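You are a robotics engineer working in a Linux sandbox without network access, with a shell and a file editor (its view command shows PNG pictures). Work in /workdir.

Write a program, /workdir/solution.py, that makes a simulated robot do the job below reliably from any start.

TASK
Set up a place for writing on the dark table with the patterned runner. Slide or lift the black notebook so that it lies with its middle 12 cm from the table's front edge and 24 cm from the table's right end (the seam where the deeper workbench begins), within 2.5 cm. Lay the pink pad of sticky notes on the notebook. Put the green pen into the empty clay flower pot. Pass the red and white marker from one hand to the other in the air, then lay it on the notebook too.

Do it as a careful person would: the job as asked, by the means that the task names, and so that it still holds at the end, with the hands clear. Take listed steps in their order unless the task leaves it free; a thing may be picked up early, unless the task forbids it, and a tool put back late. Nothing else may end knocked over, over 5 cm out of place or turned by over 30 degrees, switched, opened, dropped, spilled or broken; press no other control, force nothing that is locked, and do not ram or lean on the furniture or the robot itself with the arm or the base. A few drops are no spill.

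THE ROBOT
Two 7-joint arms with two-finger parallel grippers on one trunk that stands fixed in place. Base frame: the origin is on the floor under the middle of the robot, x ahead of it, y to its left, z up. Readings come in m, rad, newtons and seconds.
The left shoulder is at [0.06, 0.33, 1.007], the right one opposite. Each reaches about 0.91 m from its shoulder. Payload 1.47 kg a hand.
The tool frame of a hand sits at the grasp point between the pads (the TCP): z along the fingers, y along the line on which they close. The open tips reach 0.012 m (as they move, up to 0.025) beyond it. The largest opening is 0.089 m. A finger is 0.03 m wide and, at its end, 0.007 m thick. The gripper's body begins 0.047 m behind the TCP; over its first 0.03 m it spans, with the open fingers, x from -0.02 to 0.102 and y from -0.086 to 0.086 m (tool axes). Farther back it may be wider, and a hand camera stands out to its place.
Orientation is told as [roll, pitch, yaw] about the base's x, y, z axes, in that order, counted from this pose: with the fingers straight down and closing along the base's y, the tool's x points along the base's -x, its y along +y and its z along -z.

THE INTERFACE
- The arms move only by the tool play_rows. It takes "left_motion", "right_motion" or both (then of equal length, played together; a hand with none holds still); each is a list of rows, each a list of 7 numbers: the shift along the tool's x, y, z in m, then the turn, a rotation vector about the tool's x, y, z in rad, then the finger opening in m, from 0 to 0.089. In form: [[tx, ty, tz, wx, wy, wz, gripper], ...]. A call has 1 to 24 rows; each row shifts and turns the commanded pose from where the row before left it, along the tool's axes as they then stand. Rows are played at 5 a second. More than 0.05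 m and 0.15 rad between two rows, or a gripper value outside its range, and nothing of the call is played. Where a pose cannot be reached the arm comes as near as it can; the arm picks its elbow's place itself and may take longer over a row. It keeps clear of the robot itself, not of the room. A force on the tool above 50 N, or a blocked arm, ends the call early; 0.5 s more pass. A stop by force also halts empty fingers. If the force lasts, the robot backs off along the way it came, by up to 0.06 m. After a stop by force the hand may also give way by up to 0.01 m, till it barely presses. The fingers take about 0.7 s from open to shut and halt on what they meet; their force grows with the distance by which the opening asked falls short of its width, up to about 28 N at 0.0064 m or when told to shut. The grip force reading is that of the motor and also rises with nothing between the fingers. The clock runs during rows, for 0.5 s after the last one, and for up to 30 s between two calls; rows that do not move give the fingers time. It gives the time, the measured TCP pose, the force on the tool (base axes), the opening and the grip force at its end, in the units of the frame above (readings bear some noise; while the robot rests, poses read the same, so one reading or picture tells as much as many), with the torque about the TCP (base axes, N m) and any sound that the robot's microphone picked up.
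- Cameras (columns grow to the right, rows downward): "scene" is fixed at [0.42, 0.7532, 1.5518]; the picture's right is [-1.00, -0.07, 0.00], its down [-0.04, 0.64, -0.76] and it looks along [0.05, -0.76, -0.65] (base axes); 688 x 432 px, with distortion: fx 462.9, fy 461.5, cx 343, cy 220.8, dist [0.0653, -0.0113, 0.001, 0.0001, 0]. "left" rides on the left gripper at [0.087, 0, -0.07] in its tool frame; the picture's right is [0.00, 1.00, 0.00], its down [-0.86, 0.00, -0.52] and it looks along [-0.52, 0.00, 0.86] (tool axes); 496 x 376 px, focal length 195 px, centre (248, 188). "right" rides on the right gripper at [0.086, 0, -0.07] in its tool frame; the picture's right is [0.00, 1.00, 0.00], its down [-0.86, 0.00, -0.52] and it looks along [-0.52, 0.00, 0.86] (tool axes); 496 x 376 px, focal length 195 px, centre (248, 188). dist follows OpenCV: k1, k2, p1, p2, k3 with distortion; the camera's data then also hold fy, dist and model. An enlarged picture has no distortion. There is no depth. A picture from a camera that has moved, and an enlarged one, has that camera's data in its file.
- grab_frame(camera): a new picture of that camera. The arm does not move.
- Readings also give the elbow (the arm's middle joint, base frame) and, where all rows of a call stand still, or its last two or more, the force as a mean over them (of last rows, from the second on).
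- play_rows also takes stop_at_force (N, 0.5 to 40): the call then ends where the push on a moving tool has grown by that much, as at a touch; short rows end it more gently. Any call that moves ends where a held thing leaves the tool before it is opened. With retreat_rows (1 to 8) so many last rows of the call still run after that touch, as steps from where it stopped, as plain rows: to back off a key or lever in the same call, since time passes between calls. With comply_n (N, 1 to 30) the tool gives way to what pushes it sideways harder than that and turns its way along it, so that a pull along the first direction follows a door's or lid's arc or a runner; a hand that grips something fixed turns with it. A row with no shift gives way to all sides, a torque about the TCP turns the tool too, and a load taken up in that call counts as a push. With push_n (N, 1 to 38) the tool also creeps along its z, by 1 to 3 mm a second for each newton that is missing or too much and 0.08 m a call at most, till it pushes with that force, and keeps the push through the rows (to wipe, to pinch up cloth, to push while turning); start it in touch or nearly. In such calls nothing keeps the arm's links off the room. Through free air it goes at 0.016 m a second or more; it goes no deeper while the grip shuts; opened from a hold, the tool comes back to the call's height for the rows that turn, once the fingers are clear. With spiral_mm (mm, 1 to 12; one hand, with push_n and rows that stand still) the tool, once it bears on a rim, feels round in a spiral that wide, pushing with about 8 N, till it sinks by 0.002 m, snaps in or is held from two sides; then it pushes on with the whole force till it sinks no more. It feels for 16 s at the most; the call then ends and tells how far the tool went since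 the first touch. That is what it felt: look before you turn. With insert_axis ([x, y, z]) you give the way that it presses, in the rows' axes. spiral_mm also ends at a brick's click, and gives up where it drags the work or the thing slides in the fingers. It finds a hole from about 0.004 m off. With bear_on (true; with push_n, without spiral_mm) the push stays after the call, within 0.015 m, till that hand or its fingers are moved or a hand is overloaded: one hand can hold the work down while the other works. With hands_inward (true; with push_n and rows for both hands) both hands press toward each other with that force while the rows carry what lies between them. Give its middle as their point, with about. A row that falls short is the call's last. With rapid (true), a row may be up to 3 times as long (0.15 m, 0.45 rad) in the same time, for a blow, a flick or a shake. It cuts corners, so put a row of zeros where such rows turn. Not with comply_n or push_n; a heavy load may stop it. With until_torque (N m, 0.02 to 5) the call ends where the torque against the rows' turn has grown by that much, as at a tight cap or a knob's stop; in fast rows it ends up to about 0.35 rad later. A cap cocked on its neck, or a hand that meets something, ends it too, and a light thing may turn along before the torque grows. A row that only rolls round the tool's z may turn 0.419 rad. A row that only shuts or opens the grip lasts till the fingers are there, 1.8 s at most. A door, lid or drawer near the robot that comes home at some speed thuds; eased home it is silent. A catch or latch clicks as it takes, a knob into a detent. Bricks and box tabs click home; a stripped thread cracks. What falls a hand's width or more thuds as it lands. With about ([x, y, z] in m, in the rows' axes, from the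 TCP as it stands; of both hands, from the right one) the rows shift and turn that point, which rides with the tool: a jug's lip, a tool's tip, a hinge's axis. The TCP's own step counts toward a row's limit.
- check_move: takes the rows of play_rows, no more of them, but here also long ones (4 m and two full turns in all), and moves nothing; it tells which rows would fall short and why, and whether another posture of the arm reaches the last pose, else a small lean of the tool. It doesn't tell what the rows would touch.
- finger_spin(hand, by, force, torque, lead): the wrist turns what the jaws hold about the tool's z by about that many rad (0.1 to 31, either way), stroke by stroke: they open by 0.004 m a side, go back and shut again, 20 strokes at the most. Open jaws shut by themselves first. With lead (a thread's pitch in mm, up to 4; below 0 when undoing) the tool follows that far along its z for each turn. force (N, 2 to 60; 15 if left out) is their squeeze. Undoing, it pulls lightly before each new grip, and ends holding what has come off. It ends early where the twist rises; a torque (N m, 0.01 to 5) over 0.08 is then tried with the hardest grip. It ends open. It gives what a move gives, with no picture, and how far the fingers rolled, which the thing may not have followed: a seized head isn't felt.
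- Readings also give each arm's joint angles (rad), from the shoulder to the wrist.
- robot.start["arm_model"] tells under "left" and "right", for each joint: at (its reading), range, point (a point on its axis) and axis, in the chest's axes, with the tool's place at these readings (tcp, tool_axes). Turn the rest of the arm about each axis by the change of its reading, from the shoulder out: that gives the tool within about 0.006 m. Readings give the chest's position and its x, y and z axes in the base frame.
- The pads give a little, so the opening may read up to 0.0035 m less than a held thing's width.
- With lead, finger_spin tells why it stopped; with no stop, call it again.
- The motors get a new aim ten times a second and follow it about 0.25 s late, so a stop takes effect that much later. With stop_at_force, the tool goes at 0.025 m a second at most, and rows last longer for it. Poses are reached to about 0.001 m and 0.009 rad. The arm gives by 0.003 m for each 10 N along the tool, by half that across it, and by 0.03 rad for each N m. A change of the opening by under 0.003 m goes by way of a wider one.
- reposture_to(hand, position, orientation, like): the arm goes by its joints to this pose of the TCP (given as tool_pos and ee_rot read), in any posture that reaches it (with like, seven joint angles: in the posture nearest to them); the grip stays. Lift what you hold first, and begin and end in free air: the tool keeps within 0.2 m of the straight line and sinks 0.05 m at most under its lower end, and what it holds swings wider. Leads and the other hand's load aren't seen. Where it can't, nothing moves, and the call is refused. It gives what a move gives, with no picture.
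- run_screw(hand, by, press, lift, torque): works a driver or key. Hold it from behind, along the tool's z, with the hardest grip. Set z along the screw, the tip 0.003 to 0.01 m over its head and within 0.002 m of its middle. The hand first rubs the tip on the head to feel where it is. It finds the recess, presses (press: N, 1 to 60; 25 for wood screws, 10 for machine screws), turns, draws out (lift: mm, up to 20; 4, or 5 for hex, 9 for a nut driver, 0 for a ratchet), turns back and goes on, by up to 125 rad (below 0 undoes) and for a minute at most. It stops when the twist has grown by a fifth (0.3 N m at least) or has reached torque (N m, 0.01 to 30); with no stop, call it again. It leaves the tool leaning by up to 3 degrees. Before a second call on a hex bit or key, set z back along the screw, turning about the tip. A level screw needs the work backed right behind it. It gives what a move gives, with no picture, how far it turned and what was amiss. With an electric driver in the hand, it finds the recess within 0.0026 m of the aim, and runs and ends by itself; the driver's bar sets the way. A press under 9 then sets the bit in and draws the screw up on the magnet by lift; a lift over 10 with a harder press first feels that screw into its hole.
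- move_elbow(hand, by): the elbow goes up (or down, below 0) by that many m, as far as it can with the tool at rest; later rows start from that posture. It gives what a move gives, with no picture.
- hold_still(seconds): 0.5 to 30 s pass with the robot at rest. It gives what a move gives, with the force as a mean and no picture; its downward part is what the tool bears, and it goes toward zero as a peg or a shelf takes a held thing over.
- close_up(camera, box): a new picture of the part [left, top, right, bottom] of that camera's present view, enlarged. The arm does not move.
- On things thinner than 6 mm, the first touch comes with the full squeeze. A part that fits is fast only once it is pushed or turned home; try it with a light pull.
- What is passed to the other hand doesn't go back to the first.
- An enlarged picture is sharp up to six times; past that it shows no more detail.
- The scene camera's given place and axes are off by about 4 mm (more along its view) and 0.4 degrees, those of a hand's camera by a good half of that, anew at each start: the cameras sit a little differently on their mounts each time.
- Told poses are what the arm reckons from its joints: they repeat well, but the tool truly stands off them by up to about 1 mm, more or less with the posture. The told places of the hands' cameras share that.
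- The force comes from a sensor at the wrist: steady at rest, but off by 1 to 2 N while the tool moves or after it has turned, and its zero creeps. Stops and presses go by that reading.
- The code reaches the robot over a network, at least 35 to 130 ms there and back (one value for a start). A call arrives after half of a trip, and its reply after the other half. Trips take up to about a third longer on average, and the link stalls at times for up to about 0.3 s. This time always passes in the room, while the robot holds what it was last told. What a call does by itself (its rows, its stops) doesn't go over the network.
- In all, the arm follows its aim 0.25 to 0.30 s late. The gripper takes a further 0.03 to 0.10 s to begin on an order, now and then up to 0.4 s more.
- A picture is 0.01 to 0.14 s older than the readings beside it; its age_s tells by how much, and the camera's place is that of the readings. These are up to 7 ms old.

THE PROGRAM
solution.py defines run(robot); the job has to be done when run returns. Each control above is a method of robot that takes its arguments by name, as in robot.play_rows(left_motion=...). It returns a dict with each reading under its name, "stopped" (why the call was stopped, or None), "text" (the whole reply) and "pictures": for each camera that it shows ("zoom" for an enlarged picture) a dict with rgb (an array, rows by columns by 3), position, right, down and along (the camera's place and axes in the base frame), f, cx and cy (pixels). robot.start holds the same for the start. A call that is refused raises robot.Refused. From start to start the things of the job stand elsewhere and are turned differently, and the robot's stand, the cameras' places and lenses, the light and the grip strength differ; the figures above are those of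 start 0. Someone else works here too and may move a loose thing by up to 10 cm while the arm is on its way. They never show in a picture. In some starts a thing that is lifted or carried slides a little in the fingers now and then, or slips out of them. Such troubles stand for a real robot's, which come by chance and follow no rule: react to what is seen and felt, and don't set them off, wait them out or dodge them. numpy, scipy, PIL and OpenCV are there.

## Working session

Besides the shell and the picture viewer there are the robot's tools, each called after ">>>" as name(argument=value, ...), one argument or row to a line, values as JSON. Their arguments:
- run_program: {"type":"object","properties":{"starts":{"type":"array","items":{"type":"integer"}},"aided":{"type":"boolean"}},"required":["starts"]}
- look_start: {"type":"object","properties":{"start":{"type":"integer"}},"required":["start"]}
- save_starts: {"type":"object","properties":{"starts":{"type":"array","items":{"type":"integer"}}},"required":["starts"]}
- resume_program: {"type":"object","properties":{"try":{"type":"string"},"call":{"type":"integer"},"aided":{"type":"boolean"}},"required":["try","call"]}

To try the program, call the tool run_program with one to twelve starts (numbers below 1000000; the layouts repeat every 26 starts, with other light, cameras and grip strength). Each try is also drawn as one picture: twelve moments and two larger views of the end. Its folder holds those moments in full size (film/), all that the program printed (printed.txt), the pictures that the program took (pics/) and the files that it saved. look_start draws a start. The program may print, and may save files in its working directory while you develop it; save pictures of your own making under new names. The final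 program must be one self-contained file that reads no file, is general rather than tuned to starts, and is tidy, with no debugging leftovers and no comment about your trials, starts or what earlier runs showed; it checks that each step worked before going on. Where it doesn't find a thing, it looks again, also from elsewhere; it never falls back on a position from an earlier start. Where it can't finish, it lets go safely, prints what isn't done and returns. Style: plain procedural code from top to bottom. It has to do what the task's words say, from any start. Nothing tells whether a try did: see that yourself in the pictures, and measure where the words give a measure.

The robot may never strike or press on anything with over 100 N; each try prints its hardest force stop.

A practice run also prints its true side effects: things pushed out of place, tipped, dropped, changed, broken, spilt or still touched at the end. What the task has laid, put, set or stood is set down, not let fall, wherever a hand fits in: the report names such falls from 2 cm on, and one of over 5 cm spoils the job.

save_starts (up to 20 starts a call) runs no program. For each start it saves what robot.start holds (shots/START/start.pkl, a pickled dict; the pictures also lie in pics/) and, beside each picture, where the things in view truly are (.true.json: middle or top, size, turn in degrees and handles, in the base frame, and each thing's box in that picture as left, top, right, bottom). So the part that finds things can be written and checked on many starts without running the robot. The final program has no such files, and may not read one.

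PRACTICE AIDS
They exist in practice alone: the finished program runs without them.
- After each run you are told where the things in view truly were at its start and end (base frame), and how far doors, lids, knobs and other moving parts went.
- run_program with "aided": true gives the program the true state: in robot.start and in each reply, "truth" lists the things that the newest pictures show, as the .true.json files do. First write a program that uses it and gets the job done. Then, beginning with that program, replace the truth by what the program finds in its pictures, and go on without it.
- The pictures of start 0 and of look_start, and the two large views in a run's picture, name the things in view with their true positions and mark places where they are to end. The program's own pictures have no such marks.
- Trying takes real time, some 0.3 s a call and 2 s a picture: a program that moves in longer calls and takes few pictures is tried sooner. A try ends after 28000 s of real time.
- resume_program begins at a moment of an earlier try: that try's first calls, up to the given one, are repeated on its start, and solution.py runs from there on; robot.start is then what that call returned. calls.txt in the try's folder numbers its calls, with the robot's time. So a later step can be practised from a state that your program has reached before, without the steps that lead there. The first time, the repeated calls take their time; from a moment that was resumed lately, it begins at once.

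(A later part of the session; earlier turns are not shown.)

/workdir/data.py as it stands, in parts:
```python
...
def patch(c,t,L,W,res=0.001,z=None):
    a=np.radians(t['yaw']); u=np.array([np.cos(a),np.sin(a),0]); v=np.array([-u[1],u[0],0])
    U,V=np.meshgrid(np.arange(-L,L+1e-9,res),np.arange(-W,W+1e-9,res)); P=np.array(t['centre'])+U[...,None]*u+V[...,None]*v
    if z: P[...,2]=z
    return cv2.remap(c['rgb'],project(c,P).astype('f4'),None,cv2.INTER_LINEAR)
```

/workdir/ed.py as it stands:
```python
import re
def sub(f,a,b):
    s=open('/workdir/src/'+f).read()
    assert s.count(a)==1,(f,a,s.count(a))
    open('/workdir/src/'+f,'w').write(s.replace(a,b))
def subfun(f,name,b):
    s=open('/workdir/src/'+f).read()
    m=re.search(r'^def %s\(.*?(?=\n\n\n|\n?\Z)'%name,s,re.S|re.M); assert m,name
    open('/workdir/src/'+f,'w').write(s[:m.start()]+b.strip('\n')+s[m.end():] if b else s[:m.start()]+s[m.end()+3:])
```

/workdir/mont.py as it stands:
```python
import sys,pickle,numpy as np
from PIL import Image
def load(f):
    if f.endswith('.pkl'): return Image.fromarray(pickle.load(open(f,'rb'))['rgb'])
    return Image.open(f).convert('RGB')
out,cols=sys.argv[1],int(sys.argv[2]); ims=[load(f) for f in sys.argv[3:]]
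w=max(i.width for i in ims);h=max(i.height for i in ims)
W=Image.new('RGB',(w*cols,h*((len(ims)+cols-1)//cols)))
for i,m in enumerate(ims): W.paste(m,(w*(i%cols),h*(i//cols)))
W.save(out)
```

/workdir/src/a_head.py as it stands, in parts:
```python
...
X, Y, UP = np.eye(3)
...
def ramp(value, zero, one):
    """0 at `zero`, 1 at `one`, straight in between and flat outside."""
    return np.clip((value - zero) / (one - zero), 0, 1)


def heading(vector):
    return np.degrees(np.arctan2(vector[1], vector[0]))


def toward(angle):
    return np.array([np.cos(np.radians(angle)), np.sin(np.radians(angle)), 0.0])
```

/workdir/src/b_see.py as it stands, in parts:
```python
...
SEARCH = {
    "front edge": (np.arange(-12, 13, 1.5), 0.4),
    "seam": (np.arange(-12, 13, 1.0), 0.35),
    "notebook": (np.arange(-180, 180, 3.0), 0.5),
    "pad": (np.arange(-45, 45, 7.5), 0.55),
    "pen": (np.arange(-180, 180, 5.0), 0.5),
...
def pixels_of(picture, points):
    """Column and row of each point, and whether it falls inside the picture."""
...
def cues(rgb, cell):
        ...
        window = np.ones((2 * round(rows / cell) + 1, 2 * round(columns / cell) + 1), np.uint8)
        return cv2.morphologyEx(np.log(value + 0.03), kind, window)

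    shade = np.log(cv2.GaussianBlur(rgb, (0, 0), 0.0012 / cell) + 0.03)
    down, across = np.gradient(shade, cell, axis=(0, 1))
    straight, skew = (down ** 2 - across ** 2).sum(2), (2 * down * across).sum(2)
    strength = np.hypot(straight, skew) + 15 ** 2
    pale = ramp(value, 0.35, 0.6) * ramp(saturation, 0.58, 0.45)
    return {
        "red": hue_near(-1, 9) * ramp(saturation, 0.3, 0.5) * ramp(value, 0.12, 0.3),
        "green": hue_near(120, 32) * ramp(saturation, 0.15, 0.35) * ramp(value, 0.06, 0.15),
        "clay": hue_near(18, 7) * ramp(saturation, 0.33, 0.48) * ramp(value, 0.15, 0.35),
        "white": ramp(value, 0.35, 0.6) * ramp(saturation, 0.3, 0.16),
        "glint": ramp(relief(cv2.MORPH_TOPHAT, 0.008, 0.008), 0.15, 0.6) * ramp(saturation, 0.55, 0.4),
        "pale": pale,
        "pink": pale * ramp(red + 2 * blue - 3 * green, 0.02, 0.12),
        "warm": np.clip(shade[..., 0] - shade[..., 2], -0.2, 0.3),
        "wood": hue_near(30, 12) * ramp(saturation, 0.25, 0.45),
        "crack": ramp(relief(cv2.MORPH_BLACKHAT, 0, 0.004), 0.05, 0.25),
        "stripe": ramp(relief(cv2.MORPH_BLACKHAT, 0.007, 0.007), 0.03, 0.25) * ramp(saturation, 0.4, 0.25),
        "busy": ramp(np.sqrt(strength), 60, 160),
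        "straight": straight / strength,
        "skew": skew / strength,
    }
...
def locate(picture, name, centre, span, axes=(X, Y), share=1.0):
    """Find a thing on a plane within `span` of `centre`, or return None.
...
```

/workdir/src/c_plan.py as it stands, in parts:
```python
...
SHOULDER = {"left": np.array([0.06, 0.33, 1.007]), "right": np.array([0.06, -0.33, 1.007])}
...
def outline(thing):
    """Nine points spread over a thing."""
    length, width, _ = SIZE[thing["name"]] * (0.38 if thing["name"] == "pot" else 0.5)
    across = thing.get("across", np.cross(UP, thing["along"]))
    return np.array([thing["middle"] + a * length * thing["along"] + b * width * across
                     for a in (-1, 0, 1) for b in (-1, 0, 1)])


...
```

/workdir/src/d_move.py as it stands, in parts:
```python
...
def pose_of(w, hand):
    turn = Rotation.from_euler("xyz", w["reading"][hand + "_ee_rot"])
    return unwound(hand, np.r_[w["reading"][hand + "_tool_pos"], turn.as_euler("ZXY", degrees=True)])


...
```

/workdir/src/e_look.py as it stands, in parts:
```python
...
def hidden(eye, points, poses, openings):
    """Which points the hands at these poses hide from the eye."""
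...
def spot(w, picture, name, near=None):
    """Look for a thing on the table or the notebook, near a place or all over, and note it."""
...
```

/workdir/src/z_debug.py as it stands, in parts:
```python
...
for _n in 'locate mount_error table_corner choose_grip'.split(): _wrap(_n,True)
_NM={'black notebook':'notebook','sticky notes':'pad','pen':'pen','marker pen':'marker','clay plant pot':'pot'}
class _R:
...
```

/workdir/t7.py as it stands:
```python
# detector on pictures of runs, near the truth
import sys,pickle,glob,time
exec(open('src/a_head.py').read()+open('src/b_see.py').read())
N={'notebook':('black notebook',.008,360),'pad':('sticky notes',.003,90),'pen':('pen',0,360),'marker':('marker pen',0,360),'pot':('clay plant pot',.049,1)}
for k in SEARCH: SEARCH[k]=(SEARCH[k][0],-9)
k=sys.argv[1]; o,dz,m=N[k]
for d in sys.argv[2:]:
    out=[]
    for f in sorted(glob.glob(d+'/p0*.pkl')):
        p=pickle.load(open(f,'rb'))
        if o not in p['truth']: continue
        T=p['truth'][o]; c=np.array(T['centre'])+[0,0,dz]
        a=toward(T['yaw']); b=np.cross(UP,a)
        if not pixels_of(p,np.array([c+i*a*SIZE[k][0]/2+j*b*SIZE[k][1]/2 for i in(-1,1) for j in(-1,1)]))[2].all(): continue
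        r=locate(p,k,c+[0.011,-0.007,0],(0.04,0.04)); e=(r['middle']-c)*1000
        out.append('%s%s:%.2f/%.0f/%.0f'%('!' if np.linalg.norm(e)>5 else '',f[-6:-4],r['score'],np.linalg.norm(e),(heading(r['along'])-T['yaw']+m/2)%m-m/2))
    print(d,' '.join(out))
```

```bash
cd /workdir && for s in 1 2 3 4 5 6; do echo == $s; grep -nE 'MOVED|^ {0,2}!!' runs/008_start$s/log.txt | grep -v 'TRUE notebook' | sed 's/  */ /g' | cut -c1-130; tail -1 runs/008_start$s/log.txt; done; python3 t7.py pad runs/008_start{1,2,4,6}
```

```text
== 1
290: TRUE pad [0.661, 0.204, 0.905] 81.0 0 MOVED [-14 10 0] turn -1
292: TRUE pad [0.655, 0.209, 0.905] 81.0 0 MOVED [-6 5 0] turn 0
295:!! pick_up RuntimeError('the pad is no longer where it was')
300: TRUE pad [0.615, 0.238, 0.905] 83.0 0 MOVED [-40 29 0] turn 2
303: TRUE pad [0.611, 0.241, 0.905] 84.0 0 MOVED [-4 3 0] turn 1
473: TRUE pen [0.707, 0.067, 0.965] 117.0 53 MOVED [ 2 -5 -11] turn -2
real 335.89214062690735 touch 0.9184601232994813
== 2
309: TRUE pad [0.562, -0.147, 0.923] 89.0 0 MOVED [ 0 1 -4] turn 0
447: !! find RuntimeError('the pad is nowhere to be seen')
448:!! pick_up RuntimeError('the pad is nowhere to be seen')
571: !! find RuntimeError('the pad is nowhere to be seen')
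572:!! pick_up RuntimeError('the pad is nowhere to be seen')
689: !! find RuntimeError('the pad is nowhere to be seen')
690:!! pick_up RuntimeError('the pad is nowhere to be seen')
815: !! find RuntimeError('the pad is nowhere to be seen')
816:!! pick_up RuntimeError('the pad is nowhere to be seen')
941: !! find RuntimeError('the pad is nowhere to be seen')
942:!! pick_up RuntimeError('the pad is nowhere to be seen')
real 480.4937288761139 touch 0.9190601232994814
== 3
368: TRUE pen [0.685, 0.003, 0.965] -143.0 54 MOVED [ 5 4 -11] turn -2
478: !! glide RuntimeError('the left hand did not get where it was sent')
479:!! pass_marker RuntimeError('the left hand did not get where it was sent')
598:!! pass_marker RuntimeError('the marker is not in the left hand')
654:!! pick_up RuntimeError('a finger met something beside the marker')
695:!! pick_up RuntimeError('a finger met something beside the marker')
736:!! pick_up RuntimeError('a finger met something beside the marker')
777:!! pick_up RuntimeError('a finger met something beside the marker')
real 398.363174200058 touch 0.9184601232994813
== 4
279: !! travel RuntimeError('the pad is not in the left hand')
280:!! lay_down RuntimeError('the pad is not in the left hand')
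429:!! pick_up RuntimeError('the pen is no longer where it was')
487: !! withdraw RuntimeError('the pen is not in the left hand')
488:!! pick_up RuntimeError('the pen is not in the left hand')
576: TRUE pen [0.706, 0.053, 0.966] -134.0 63 MOVED [-1 7 -9] turn 6
638: TRUE pad [0.621, -0.14, 0.923] -180.0 0 MOVED [ 20 -50 0] turn 0
644:!! pick_up RuntimeError('the pad is no longer where it was')
649: TRUE pad [0.632, -0.184, 0.923] -180.0 0 MOVED [ 10 -42 0] turn 0
698: !! travel RuntimeError('the pad is not in the left hand')
699:!! lay_down RuntimeError('the pad is not in the left hand')
1016: !! travel RuntimeError('the left hand finds no clear way')
1017:!! lay_down RuntimeError('the left hand finds no clear way')
1114: TRUE marker [0.635, -0.23, 0.927] 11.0 36 MOVED [ 8 -45 -10] turn -3
real 535.0503189563751 touch 0.9181601232994814
== 5
458: TRUE pen [0.701, -0.034, 0.965] 90.0 56 MOVED [ -1 -7 -11] turn 0
584: !! travel RuntimeError('the left hand finds no clear way')
585:!! lay_down RuntimeError('the left hand finds no clear way')
681: TRUE marker [0.573, -0.232, 0.927] 17.0 54 MOVED [-2 5 -3] turn 2
real 375.34870886802673 touch 0.9185601232994813
== 6
400:!! pick_up RuntimeError('the pad is no longer where it was')
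514:!! pick_up RuntimeError('the pad is no longer where it was')
548:!! pick_up RuntimeError('the pad is no longer where it was')
661: !! find RuntimeError('the pad is nowhere to be seen')
662:!! pick_up RuntimeError('the pad is nowhere to be seen')
873: !! find RuntimeError('the pad is nowhere to be seen')
874:!! pick_up RuntimeError('the pad is nowhere to be seen')
real 419.2375090122223 touch 0.9195601232994813
runs/008_start1 !04:0.02/38/0 05:0.97/2/-1 06:0.98/2/-1 07:0.97/1/-1 08:0.98/0/-1 10:0.95/1/-2 11:0.83/5/-1 12:0.94/2/2 13:0.82/4/0 14:0.95/2/2 15:0.83/4/-1 16:0.95/2/2 17:0.82/4/0 18:0.83/4/-1 19:0.98/1/-1 20:0.98/1/-1 21:0.88/3/-1 !22:0.93/6/0 23:0.97/1/-0 24:0.98/2/-0 25:0.94/1/-0 26:0.90/2/-0 27:0.97/1/0 28:0.98/1/0 29:0.98/1/0 30:0.22/2/0 35:0.98/1/0 36:0.98/1/0 37:0.98/1/0 38:0.22/2/0 39:0.67/1/0 40:0.96/3/0 41:0.97/4/0 42:0.93/3/0 45:0.98/1/0 46:0.98/1/0 47:0.98/1/0 48:0.23/2/-1 49:0.50/2/-1 50:0.97/1/0 51:0.98/1/0
runs/008_start2 01:0.89/4/2 !04:0.42/7/2 !05:0.86/6/2 !06:0.88/6/2 07:0.83/4/-0 08:0.42/2/-0 09:0.83/2/-0 10:0.62/4/-2 15:0.53/2/-0 !16:0.78/8/-0 17:0.51/1/1 18:0.90/3/2 19:0.91/1/-0 20:0.91/1/-0 21:0.64/2/-0 22:0.62/1/-0 23:0.16/5/-0 24:0.38/1/-0 25:0.15/5/1 26:0.18/3/1 !27:0.68/11/1 28:0.18/5/-5 !29:0.17/5/-1 30:0.23/4/1 31:0.29/3/1 32:0.36/3/-0 !35:0.44/5/-1 !36:0.25/12/1 !37:0.68/11/1 !38:0.16/6/1 39:0.23/4/1 40:0.38/3/1 41:0.83/2/1 42:0.18/3/-0 43:0.88/2/1 44:0.19/1/-10 47:0.25/5/-0 !48:0.25/12/1 !49:0.68/11/1 50:0.17/3/-0 51:0.18/5/-1 52:0.21/4/-0 53:0.26/2/1 54:0.81/1/1 55:0.17/2/-10 58:0.60/3/1 59:0.20/3/1 !60:0.26/13/5 !61:0.67/11/1 62:0.19/4/-5 !63:0.17/6/-0 64:0.23/4/1 65:0.85/3/1 66:0.18/3/-6 67:0.70/1/1 68:0.21/2/-5 !71:0.38/5/-1 !72:0.27/10/1 !73:0.67/11/1 74:0.20/2/7 75:0.17/5/-1 76:0.35/4/-0 77:0.80/2/1 78:0.20/4/-6 79:0.17/3/-0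 82:0.58/3/1 83:0.22/4/-4 !84:0.26/13/3
runs/008_start4 !04:0.01/64/-41 05:0.97/3/0 06:0.97/2/0 !07:0.98/5/0 !08:0.86/6/0 !10:0.75/6/-3 17:0.96/0/1 18:0.97/0/1 19:0.62/4/1 20:0.88/3/1 !21:0.96/13/0 22:0.91/1/0 23:0.97/0/0 24:0.95/1/2 25:0.88/3/2 26:0.20/3/0 27:0.22/4/0 28:0.82/2/0 29:0.26/2/0 !34:0.97/5/0 !39:0.97/7/0 !40:0.98/12/0 45:0.93/1/0 46:0.23/3/0 47:0.23/5/0 48:0.97/2/0 49:0.97/2/0 50:0.97/2/0 51:0.93/2/0 52:0.97/3/0 53:0.97/3/0 54:0.34/2/1 55:0.97/2/0 !56:0.97/11/-0 57:0.59/2/1 58:0.85/1/1 59:0.47/4/-0 60:0.75/2/2 61:0.59/3/-0 62:0.86/3/1 !63:0.35/5/-0 64:0.58/4/1 65:0.97/2/1 66:0.34/5/1 67:0.88/3/1 !68:0.39/5/-1 !69:0.56/5/0 70:0.69/4/0 71:0.93/4/0 72:0.26/4/0 73:0.90/0/0 74:0.91/0/0 77:0.98/3/0 !82:0.53/5/0 !83:0.22/6/0 84:0.68/3/0 85:0.62/2/0 86:0.29/3/0 87:0.81/4/0 !88:0.31/6/0
runs/008_start6 !04:0.33/20/40 !05:0.36/8/0 06:0.31/5/0 07:0.75/5/0 08:0.42/3/0 !10:0.62/8/-8 !16:0.92/6/0 21:0.22/3/0 !22:0.92/6/0 23:0.54/2/0 !27:0.20/24/40 28:0.48/4/0 29:0.58/4/0 30:0.60/2/0 31:0.79/0/0 32:0.37/5/0 33:0.39/3/0 34:0.30/3/0 !35:0.93/6/0 36:0.17/4/1 40:0.40/3/2 41:0.65/2/0 42:0.75/1/0 43:0.76/0/0 44:0.25/3/0 45:0.48/2/0 46:0.80/0/0 47:0.42/2/0 48:0.29/2/4 49:0.43/2/1 50:0.37/3/0 !51:0.91/6/0 52:0.44/2/0 !56:0.18/10/1 !57:0.39/5/0 !58:0.26/6/0 59:0.38/4/0 60:0.55/2/1 61:0.37/3/0 !62:0.93/6/0 63:0.77/0/0 64:0.17/2/0 65:0.71/1/0 66:0.63/2/0 67:0.24/4/0 68:0.22/3/0 69:0.20/4/1 70:0.22/2/9 !71:0.89/6/0 72:0.16/5/2 73:0.43/3/0 74:0.39/3/-2 !75:0.31/5/1 76:0.27/4/0 !77:0.19/40/1 !78:0.21/8/0 !79:0.23/29/0 !80:0.20/29/-1
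```

```bash
cd /workdir && python3 mont.py pics/m1.png 3 runs/008_start2/p0{23,25}.pkl runs/008_start6/p0{21,36}.pkl runs/008_start4/p0{54,72}.pkl; cat > t6.py <<'E'
import sys,pickle,glob
exec(open('src/a_head.py').read()+open('src/b_see.py').read())
from data import patch
for s,ns in ((2,(19,23,24,25,26,29)),(6,(21,31,36,44,64)),(4,(17,54,72,83)),(1,(10,27))):
  for n in ns:
    p=pickle.load(open('runs/008_start%d/p%03d.pkl'%(s,n),'rb'))
    im=patch(p,p['truth']['sticky notes'],0.02,0.02)
    m=np.median(im.reshape(-1,3),0); print(s,n,m,np.round(cv2.cvtColor((m/255).astype('f4')[None,None],cv2.COLOR_RGB2HSV)[0,0],2),'hand',np.median(p['rgb'][350:370,200:300].reshape(-1,3),0))
E
python3 t6.py
```

```text
2 19 [249. 225. 230.] [3.475e+02 1.000e-01 9.800e-01] hand [189. 179. 164.]
2 23 [254. 254. 254.] [0. 0. 1.] hand [229. 223. 215.]
2 24 [242. 244. 248.] [2.2e+02 2.0e-02 9.7e-01] hand [216. 211. 203.]
2 25 [254. 255. 255.] [180.   0.   1.] hand [234. 229. 220.]
2 26 [255. 255. 255.] [0. 0. 1.] hand [254. 247. 237.]
2 29 [255. 255. 254.] [60.  0.  1.] hand [224. 206. 188.]
6 21 [255. 255. 255.] [0. 0. 1.] hand [208. 210. 203.]
6 31 [236. 234. 244.] [2.52e+02 4.00e-02 9.60e-01] hand [222. 229. 233.]
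6 36 [255. 255. 255.] [0. 0. 1.] hand [215. 213. 197.]
6 44 [255. 255. 255.] [0. 0. 1.] hand [250. 254. 255.]
6 64 [255. 255. 255.] [0. 0. 1.] hand [205. 209. 202.]
4 17 [255. 241. 254.] [3.0429e+02 5.0000e-02 1.0000e+00] hand [213. 207. 190.]
4 54 [255. 255. 255.] [0. 0. 1.] hand [255. 255. 255.]
4 72 [255. 255. 255.] [0. 0. 1.] hand [255. 255. 255.]
4 83 [255. 255. 255.] [0. 0. 1.] hand [254. 254. 254.]
1 10 [246. 187. 208.] [3.3864e+02 2.4000e-01 9.6000e-01] hand [251. 249. 243.]
1 27 [254. 229. 252.] [3.048e+02 1.000e-01 1.000e+00] hand [255. 255. 254.]
```

View /workdir/pics/m1.png

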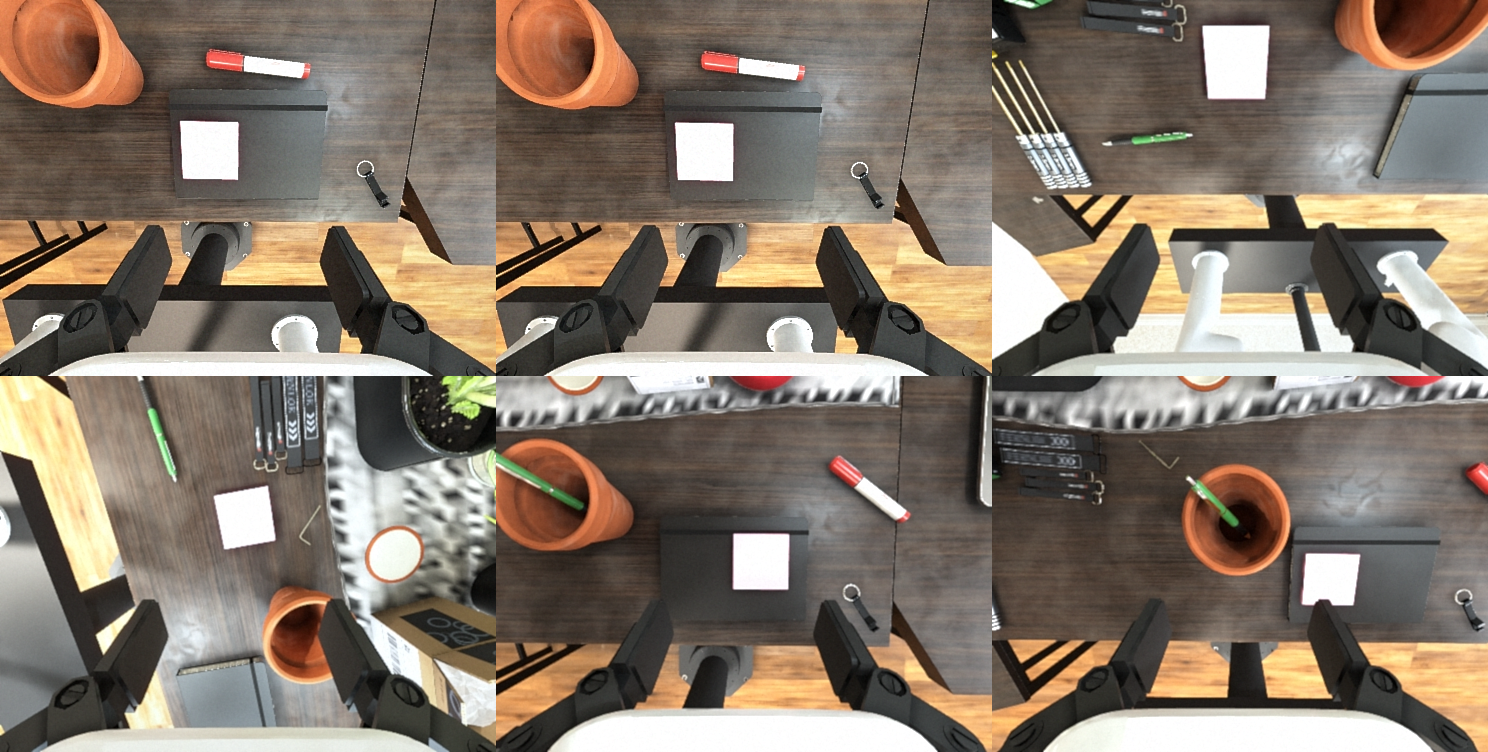

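```bash
cd /workdir && python3 - <<'E'
from ed import *
sub('b_see.py','''"pink": pale * ramp(red + 2 * blue - 3 * green, 0.02, 0.12),''','''"pink": pale * np.maximum(ramp(red + 2 * blue - 3 * green, 0.02, 0.12), burnt_out),''')
sub('b_see.py','''    return {
        "red"''','''    burnt_out = ramp(np.minimum(red, blue), 0.8, 0.92)
    return {
        "red"''')
E
cat > t7.py <<'E'
# detector on pictures of runs, near the truth; only views that spot() would accept
import sys,pickle,glob,time
exec(''.join(open('src/'+f).read() for f in('a_head.py','b_see.py','c_plan.py','d_move.py','e_look.py')))
N={'notebook':('black notebook',.008,360),'pad':('sticky notes',.003,90),'pen':('pen',0,360),'marker':('marker pen',0,360),'pot':('clay plant pot',.049,1)}
TH={k:v[1] for k,v in SEARCH.items()}
for k in SEARCH: SEARCH[k]=(SEARCH[k][0],-9)
for k in sys.argv[1].split(','):
  o,dz,m=N[k]
  for d in sys.argv[2:]:
    out=[];S=[];E=[];seen=set()
    for f in sorted(glob.glob(d+'/p[0-9]*.pkl'))[8:]:
        p=pickle.load(open(f,'rb'))
        if o not in p['truth'] or 'dist' in p: continue
        T=p['truth'][o]; c=np.array(T['centre'])+[0,0,dz]
        key=tuple(np.round(np.r_[p['position'],c],2))
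        if key in seen or (k!='pot' and c[2]>0.935): continue
        seen.add(key)
        pts=outline({'name':k,'middle':c,'along':toward(T['yaw'])})
        if (pixels_of(p,pts)[2]&~hidden(p['position'],pts,[pose_of(p,h) for h in SHOULDER],[p['reading'][h+'_grip_width'] for h in SHOULDER])).sum()<8: continue
        r=locate(p,k,c+[0.011,-0.007,0],(0.04,0.04)); e=np.linalg.norm(r['middle']-c)*1000; a=(heading(r['along'])-T['yaw']+m/2)%m-m/2
        S.append(r['score']);E.append(e)
        if e>5 or abs(a)>5 or r['score']<TH[k]+0.05: out.append('%s:%.2f/%.0f/%.0f@%.2f'%(f[-6:-4],r['score'],e,a,np.linalg.norm((p['position']-c)[:2])))
    if S: print(k,d[5:],len(S),'med %.2f %.1f'%(np.median(S),np.median(E)),' '.join(out))
E
(python3 t7.py pad,pen,pot runs/008_* > /tmp/a.txt &  python3 t7.py marker,notebook runs/008_* > /tmp/b.txt; wait); cat /tmp/a.txt /tmp/b.txt
```

```text
pad 008_start1 18 med 0.95 2.0 22:0.93/6/0@0.08
pad 008_start2 23 med 0.92 2.0 13:0.54/4/-2@0.32 14:0.55/3/-2@0.31 60:0.68/6/1@0.33
pad 008_start3 13 med 0.94 2.2 46:0.78/16/-6@0.15 55:0.89/5/2@0.05
pad 008_start4 32 med 0.97 1.9 10:0.75/6/-3@0.27 34:0.97/5/0@0.16
pad 008_start5 9 med 0.97 1.2 37:0.87/5/-3@0.19
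pad 008_start6 26 med 0.90 1.9 11:0.89/6/0@0.37 12:0.77/6/4@0.35 20:0.86/7/2@0.38 74:0.56/3/-1@0.18 78:0.70/5/0@0.24 79:0.67/6/0@0.26 80:0.67/7/0@0.24
pen 008_start1 7 med 0.86 2.7 
pen 008_start2 13 med 0.79 4.3 09:0.75/8/-2@0.27 10:0.76/9/-3@0.25 32:0.62/17/-6@0.55 43:0.65/15/-6@0.55
pen 008_start3 7 med 0.95 2.0 10:0.95/5/-1@0.21
pen 008_start4 14 med 0.90 3.0 10:0.75/8/-2@0.31
pen 008_start5 7 med 0.84 2.3 
pen 008_start6 12 med 0.90 1.8 27:0.45/10/-1@0.59 40:0.41/13/2@0.59
pot 008_start1 6 med 0.72 1.7 10:0.38/4/0@0.32
pot 008_start2 11 med 0.66 4.7 15:0.63/6/0@0.12 17:0.63/5/0@0.12 30:0.64/7/0@0.24 31:0.57/14/0@0.32 43:0.46/10/0@0.22
pot 008_start3 4 med 0.81 1.1 34:0.59/6/0@0.24
pot 008_start4 7 med 0.68 4.4 19:0.68/10/0@0.24 24:0.68/10/0@0.24 54:0.57/8/0@0.21
pot 008_start5 4 med 0.80 2.3 
pot 008_start6 7 med 0.62 5.1 10:0.44/15/0@0.31 11:0.55/5/0@0.26 20:0.53/5/0@0.27 29:0.62/9/0@0.18 80:0.67/7/0@0.16
marker 008_start1 11 med 0.86 2.6 21:0.54/13/-13@0.44 22:0.04/66/-110@0.44 25:0.27/35/-66@0.49 30:0.64/3/-2@0.24
marker 008_start2 16 med 0.75 2.2 10:0.62/11/2@0.42 21:0.05/53/-22@0.41 22:0.03/60/154@0.41 26:0.55/1/-0@0.13 28:0.64/0/-0@0.13 38:0.50/1/-0@0.13
marker 008_start3 17 med 0.87 2.1 17:0.06/54/-4@0.42 22:0.72/6/-1@0.19
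marker 008_start4 17 med 0.80 3.4 22:0.73/8/1@0.53 54:0.77/6/2@0.21 64:0.76/6/2@0.28 81:0.85/6/0@0.05
marker 008_start5 12 med 0.86 3.4 20:0.80/6/1@0.34 21:0.81/7/1@0.34 22:0.18/19/-8@0.45 23:0.05/58/-58@0.44 49:0.87/7/0@0.24
marker 008_start6 6 med 0.65 2.8 11:0.63/3/3@0.28 20:0.63/2/3@0.28 26:0.71/5/-0@0.24 32:0.35/16/1@0.61
notebook 008_start1 15 med 0.61 1.2 19:0.45/18/0@0.31 21:0.44/3/-0@0.40 22:0.43/32/-1@0.40 40:0.49/6/-1@0.19
notebook 008_start2 19 med 0.59 1.6 17:0.32/3/-1@0.30 21:0.19/3/3@0.40 22:0.14/12/-179@0.40 30:0.55/1/-1@0.04 31:0.58/5/0@0.12 43:0.59/8/0@0.03 48:0.36/1/-0@0.38
notebook 008_start3 11 med 0.74 1.7 17:0.29/3/2@0.43 46:0.46/1/1@0.13
notebook 008_start4 18 med 0.66 2.0 19:0.31/11/1@0.44 24:0.28/11/3@0.44 48:0.61/7/1@0.06 55:0.45/2/1@0.06 60:0.37/2/2@0.08
notebook 008_start5 10 med 0.70 1.8 22:0.50/2/-1@0.41
notebook 008_start6 23 med 0.65 3.3 10:0.75/5/0@0.11 26:0.60/6/0@0.21 32:0.49/3/0@0.43 60:0.45/5/0@0.29 80:0.45/5/0@0.29
```

```bash
cd /workdir && L() { sed -n "$2p" runs/$1/log.txt | grep -vE '^ *-> False|locate' | sed 's/  */ /g; s/, /,/g' | cut -c1-${3:-170}; }; L 008_start1 278,304 120; echo; L 008_start3 465,480; echo; L 008_start3 570,654 | grep -v snap
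```

```text
 snap left 21
 travel left [0.6746 0.1956 0.9652 261 0 -7]
 glide left arr 0.0400
 #102 t 146.4 [0.6753,0.1958,0.9654] w 0.0887 F [1.1,1.6,1.2] q [0.1,0.6,0.2,1.3,0.0,1.3,1.6] 
 TRUE pad [0.661,0.204,0.905] 81.0 0 MOVED [-14 10 0] turn -1
 TRUE pad [0.655,0.209,0.905] 81.0 0 MOVED [-6 5 0] turn 0
 snap left 22
!! pick_up RuntimeError('the pad is no longer where it was')
pick_up left pad
 find pad left
 park right
 travel left [0.6290 0.1535 1.1045 240 0 20]
 TRUE pad [0.615,0.238,0.905] 83.0 0 MOVED [-40 29 0] turn 2
 glide left arr 0.0400
 #105 t 149.2 [0.6288,0.1529,1.1038] w 0.0887 F [0.1,3.1,0.2] q [0.4,0.4,0.1,1.2,-0.4,1.6,1.5] 
 TRUE pad [0.611,0.241,0.905] 84.0 0 MOVED [-4 3 0] turn 1

 glide left ([0.6178 -0.1936 1.0729 180 50 0])
 #154 t 238.0 [0.6181,-0.1936,1.0732] w 0.0888 F [-0.2,-4.8,1.7] q [0.7,0.7,-0.3,1.0,1.0,1.1,0.2] 
 snap left 36
 glide left ([0.6524 -0.2242 1.0474 183 50 -2]) 0.0120
 #156 t 240.0 [0.6513,-0.2224,1.0464] w 0.0501 F [-0.9,-4.6,1.3] q [0.6,1.2,-0.2,0.4,1.0,1.2,0.5] 
 TRUE marker [0.583,-0.262,1.018] 180.0 52 INHAND [ 1 1 -1]
 glide left ([0.6525 -0.2472 1.0282 183 50 -2]) 0.0040 {'stop_at_force': 5}
 #157 t 241.1 [0.6504,-0.2258,1.0441] w 0.0501 F [0.0,0.3,0.2] q [0.6,1.1,-0.2,0.4,1.0,1.2,0.5] 
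 TRUE marker [0.583,-0.261,1.018] 180.0 52 INHAND [1 0 0]
 !! glide RuntimeError('the left hand did not get where it was sent')
!! pass_marker RuntimeError('the left hand did not get where it was sent')
free_hands 

 travel left [0.6178 -0.1476 1.1115 180 50 0]
 glide left arr 0.0400
 #188 t 298.2 [0.6182,-0.1483,1.1108] w 0.0888 F [0.3,0.0,-0.6] q [0.7,0.6,-0.2,1.1,1.0,1.2,0.2] 
 glide left ([0.6178 -0.1936 1.0729 180 50 0])
 #189 t 299.4 [0.6174,-0.1934,1.0739] w 0.0888 F [0.3,0.0,0.1] q [0.7,0.7,-0.2,1.0,1.0,1.1,0.2] 
 glide left ([0.6497 -0.2242 1.0457 184 50 -3]) 0.0120
 #191 t 301.4 [0.6502,-0.224,1.0464] w 0.0501 F [0.2,0.0,0.0] q [0.6,1.1,-0.2,0.5,1.0,1.2,0.4] 
 glide left ([0.6498 -0.2472 1.0265 184 50 -3]) 0.0040 {'stop_at_force': 5}
 #192 t 304.3 [0.6477,-0.2397,1.0305] w 0.0501 F [0.0,0.0,-0.6] q [0.6,1.2,0.3,0.4,0.5,1.1,0.5] 
 take_hold left {marker [0.6138 -0.2612 1.0167] [0.9991 0.0285 -0.0319] 0.4696}
 set_fingers left 0.0040 3
 #193 t 306.1 [0.6478,-0.2398,1.0313] w 0.0152 F [-0.2,-0.9,1.6] q [0.6,1.2,0.3,0.4,0.5,1.1,0.5] 
 TRUE marker [0.58,-0.26,1.016] 180.0 50 INHAND [-1 0 -1]
 let_go right
 set_fingers right 0.0400 5
 #194 t 307.3 [0.5424,-0.2732,1.0274] w 0.0276 F [0.3,0.5,0.9] q [-1.5,0.9,1.6,2.0,0.0,1.1,0.1] stopped in row 2 (left hand): the held thing left the tool; the commanded 
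 TRUE marker [0.572,-0.188,0.927] 174.0 180 INHAND [ -37 -114 0]
 -> {marker [0.5814 -0.2592 1.0156] 1.0066 [-1.0000 -0.0009 0.0000]}
 withdraw right {'back': 0.09}
 glide right arr 0.0200
 #195 t 309.6 [0.5429,-0.3423,1.0845] w 0.0396 F [0.1,0.5,0.6] q [-1.5,0.9,1.6,1.7,0.0,1.4,0.1] 
!! pass_marker RuntimeError('the marker is not in the left hand')
pick_up right marker
 find marker right
 park left
 travel left [0.3600 0.4200 1.2000 183 0 0]
 glide left arr 0.0400
 #197 t 315.3 [0.3586,0.4199,1.2014] w 0.0036 F [-0.5,1.1,-0.6] q [0.0,-0.5,-0.2,1.8,-0.1,1.8,-0.1] 
 park right
 travel right [0.3600 -0.4200 1.2000 180 0 0]
 glide right arr 0.0400
 #199 t 318.1 [0.3595,-0.4204,1.2] w 0.0396 F [0.3,-0.1,-0.3] q [-2.2,0.7,2.5,1.8,-0.4,1.9,0.2] 
 swing right [0.3600 -0.4200 1.2000 180 0 0]
 #200 t 322.8 [0.3602,-0.4198,1.2001] w 0.0396 F [0.3,0.1,-0.5] q [-0.3,-0.4,-0.0,1.8,-0.0,1.8,-0.3] 
 park left
 travel right [0.5285 -0.2627 1.1300 240 0 0]
 glide right arr 0.0400
 #203 t 325.9 [0.528,-0.263,1.1301] w 0.0888 F [0.7,-0.5,-0.1] q [-0.0,0.0,0.2,1.6,-0.0,1.6,-0.9] 
 -> {marker [0.5750 -0.1860 0.9270] [-0.9940 0.1097 0.0000] 0.7538 0.9180}
 choose_grip right {marker [0.5750 -0.1860 0.9270] [-0.9940 0.1097 0.0000] 0.7538 0.9180} pic44 -> (-0.0400 0 0 0)
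 travel right [0.6148 -0.1903 1.0940 174 0 0]
 glide right arr 0.0400
 #207 t 329.2 [0.6149,-0.1909,1.0942] w 0.0888 F [0.2,-0.5,-0.2] q [0.1,0.4,0.1,1.2,-0.0,1.6,0.4] 
 travel right [0.6148 -0.1903 0.9890 174 0 0]
 glide right arr 0.0400
 #210 t 331.6 [0.6153,-0.1909,0.9882] w 0.0888 F [0.2,0.2,-0.2] q [0.1,0.3,0.1,1.5,-0.0,1.3,0.4] 
 glide right ([0.6080 -0.1903 0.9660 174 0 0]) 0.0080
 #212 t 333.3 [0.6083,-0.19,0.9669] w 0.04 F [0.8,0.3,0.2] q [0.1,0.3,0.1,1.6,-0.0,1.2,0.4] 
 glide right ([0.6080 -0.1903 0.9440 174 0 0]) 0.0040 {'stop_at_force': 4}
 #213 t 335.1 [0.608,-0.1901,0.9525] w 0.04 F [0.0,-0.5,0.7] q [0.1,0.3,0.1,1.7,-0.0,1.2,0.4] stopped in row 6 (right hand): the force on the tool changed by as much as 
 -> True
 glide right ([0.6148 -0.1903 0.9890 174 0 0])
 #214 t 336.1 [0.6146,-0.1902,0.9888] w 0.04 F [0.3,-0.1,-0.6] q [0.1,0.3,0.1,1.6,-0.0,1.3,0.4] 
!! pick_up RuntimeError('a finger met something beside the marker')
```

```bash
cd /workdir && grep -h -E 'locate.*0\.0350' runs/008_*/log.txt | sed 's/  */ /g; s/(0.0350.*0.7000//' ; F=""; for s in 1 3 4 5; do for n in $(grep -E 'locate.*0\.0350' runs/008_start$s/log.txt | sed 's/.*pic\([0-9]*\).*/\1/' | head -1); do F="$F runs/008_start$s/p0$n.pkl"; done; done; python3 mont.py pics/m1.png 3 $F runs/008_start2/p038.pkl runs/008_start4/p060.pkl
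```

```text
 locate pic44 marker [0.5787 -0.1615 1.0167]  -> {marker [0.5781 -0.1602 1.0156] [-1.0000 0.0042 -0.0054] 0.5338}
 locate pic36 marker [0.5819 -0.2607 1.0182]  -> {marker [0.6165 -0.2610 1.0182] [0.9994 0.0235 -0.0269] 0.5089}
 locate pic41 marker [0.5816 -0.2600 1.0159]  -> {marker [0.6138 -0.2612 1.0167] [0.9991 0.0285 -0.0319] 0.4696}
 locate pic77 marker [0.6325 -0.2122 1.0166]  -> {marker [0.6335 -0.2126 1.0171] [0.9574 0.2874 -0.0270] 0.5435}
 locate pic41 marker [0.5810 -0.2047 1.0570]  -> {marker [0.5854 -0.2053 1.0575] [0.9981 0.0473 -0.0388] 0.5500}
```

View /workdir/pics/m1.png

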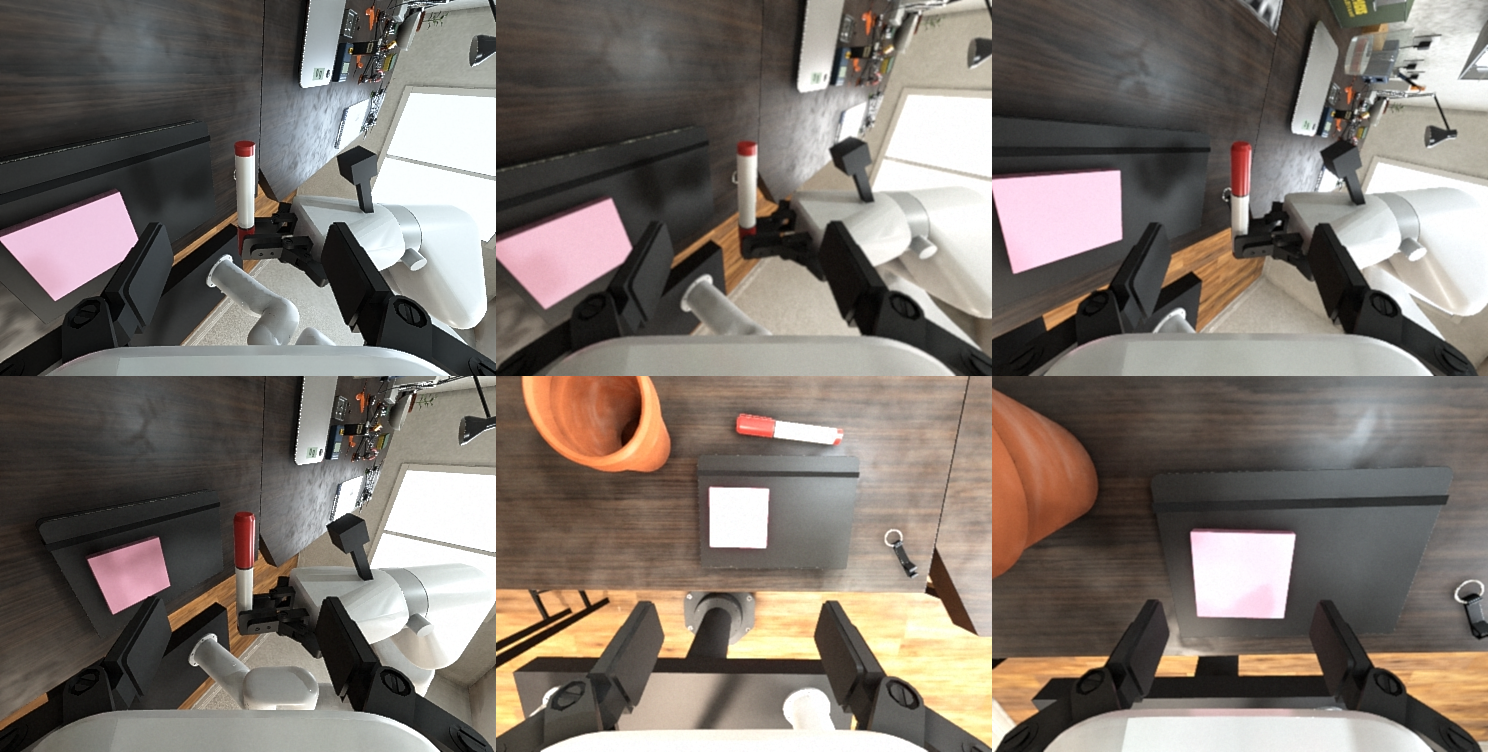

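```bash
cd /workdir && cat > t6.py <<'E'
import sys,pickle,glob
exec(''.join(open('src/'+f).read() for f in('a_head.py','b_see.py','c_plan.py','d_move.py','e_look.py')))
R={k:[] for k in('cap','white','rim','green','table','cover')}
for f in sorted(glob.glob('runs/00[78]_*/p[0-9]*.pkl')):
    p=pickle.load(open(f,'rb')); T=p['truth']
    if len(T)<5: continue
    def smp(k,pts):
        c,r,i=pixels_of(p,pts)
        if not i.all() or hidden(p['position'],pts,[pose_of(p,h) for h in SHOULDER],[p['reading'][h+'_grip_width'] for h in SHOULDER]).any() or np.linalg.norm((pts[0]-p['position'])[:2])>0.25: return
        m=np.median(p['rgb'][np.round(r).astype(int),np.round(c).astype(int)],0)/255
        h=cv2.cvtColor(m.astype('f4')[None,None],cv2.COLOR_RGB2HSV)[0,0]; R[k].append([(h[0]+90)%360-90,h[1],h[2]])
    ln=lambda o,a,b,s=0:np.array(T[o]['centre'])+np.linspace(a,b,9)[:,None]*toward(T[o]['yaw'])+s*toward(T[o]['yaw']+90)
    if T['marker pen']['centre'][2]<0.93: smp('cap',ln('marker pen',.028,.06)); smp('white',ln('marker pen',-.05,.01)); smp('table',ln('marker pen',-.05,.05,0.025))
    if T['pen']['centre'][2]<0.91: smp('green',ln('pen',-.03,.015))
    smp('rim',np.array([np.array(T['clay plant pot']['centre'])+0.052*toward(a)+0.05*UP for a in range(0,360,30)]))
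    smp('cover',ln('black notebook',-.06,.03,-0.08)+0.008*UP)
np.set_printoptions(precision=2,suppress=True,linewidth=200)
for k,v in R.items():
    v=np.array(v); print(k,len(v))
    for i,n in enumerate('HSV'): print('   ',n,np.percentile(v[:,i],[0,2,10,50,90,98,100]))
for k in('cap','rim'):
    v=np.array(R[k]); print(k,v[v[:,2]>0.97][:12].tolist().__repr__()[:0],np.percentile(v[v[:,2]>0.97],[0,50,100],axis=0).T.ravel(),np.percentile(v[v[:,2]<0.97],[2,50,98],axis=0).T.ravel())
E
python3 t6.py
```

```text
cap 214
    H [-1.8  -1.08  0.96  2.69  5.19  6.08 11.3 ]
    S [0.26 0.35 0.48 0.65 0.73 0.76 0.78]
    V [0.49 0.53 0.65 0.85 0.98 1.   1.  ]
white 185
    H [-60.    -9.6    0.    48.   193.8  211.92 240.  ]
    S [0.   0.   0.   0.02 0.03 0.07 0.1 ]
    V [0.69 0.71 0.87 0.99 1.   1.   1.  ]
rim 44
    H [15.43 16.86 18.53 19.96 25.43 27.88 30.14]
    S [0.35 0.43 0.47 0.63 0.67 0.69 0.69]
    V [0.39 0.49 0.57 0.78 0.92 0.96 0.99]
green 126
    H [ 66.32 111.85 114.81 120.   123.57 125.39 128.57]
    S [0.19 0.22 0.26 0.43 0.49 0.51 0.52]
    V [0.2  0.35 0.4  0.59 0.84 0.94 0.95]
table 193
    H [-60.     0.    16.52  30.   160.   195.   200.  ]
    S [0.   0.02 0.03 0.12 0.24 0.3  0.35]
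    V [0.15 0.17 0.21 0.27 0.41 0.45 0.48]
cover 250
    H [-60.    0.   44.5 180.  200.  240.  270. ]
    S [0.   0.01 0.03 0.05 0.11 0.14 0.15]
    V [0.12 0.17 0.23 0.34 0.48 0.55 1.  ]
cap  [ 0.51  4.89 11.3   0.26  0.51  0.63  0.97  1.    1.  ] [-1.1   2.59  5.61  0.43  0.67  0.77  0.52  0.83  0.97]
rim  [24.5  24.5  24.5   0.48  0.48  0.48  0.99  0.99  0.99] [16.83 19.92 27.93  0.43  0.63  0.69  0.49  0.77  0.96]
```

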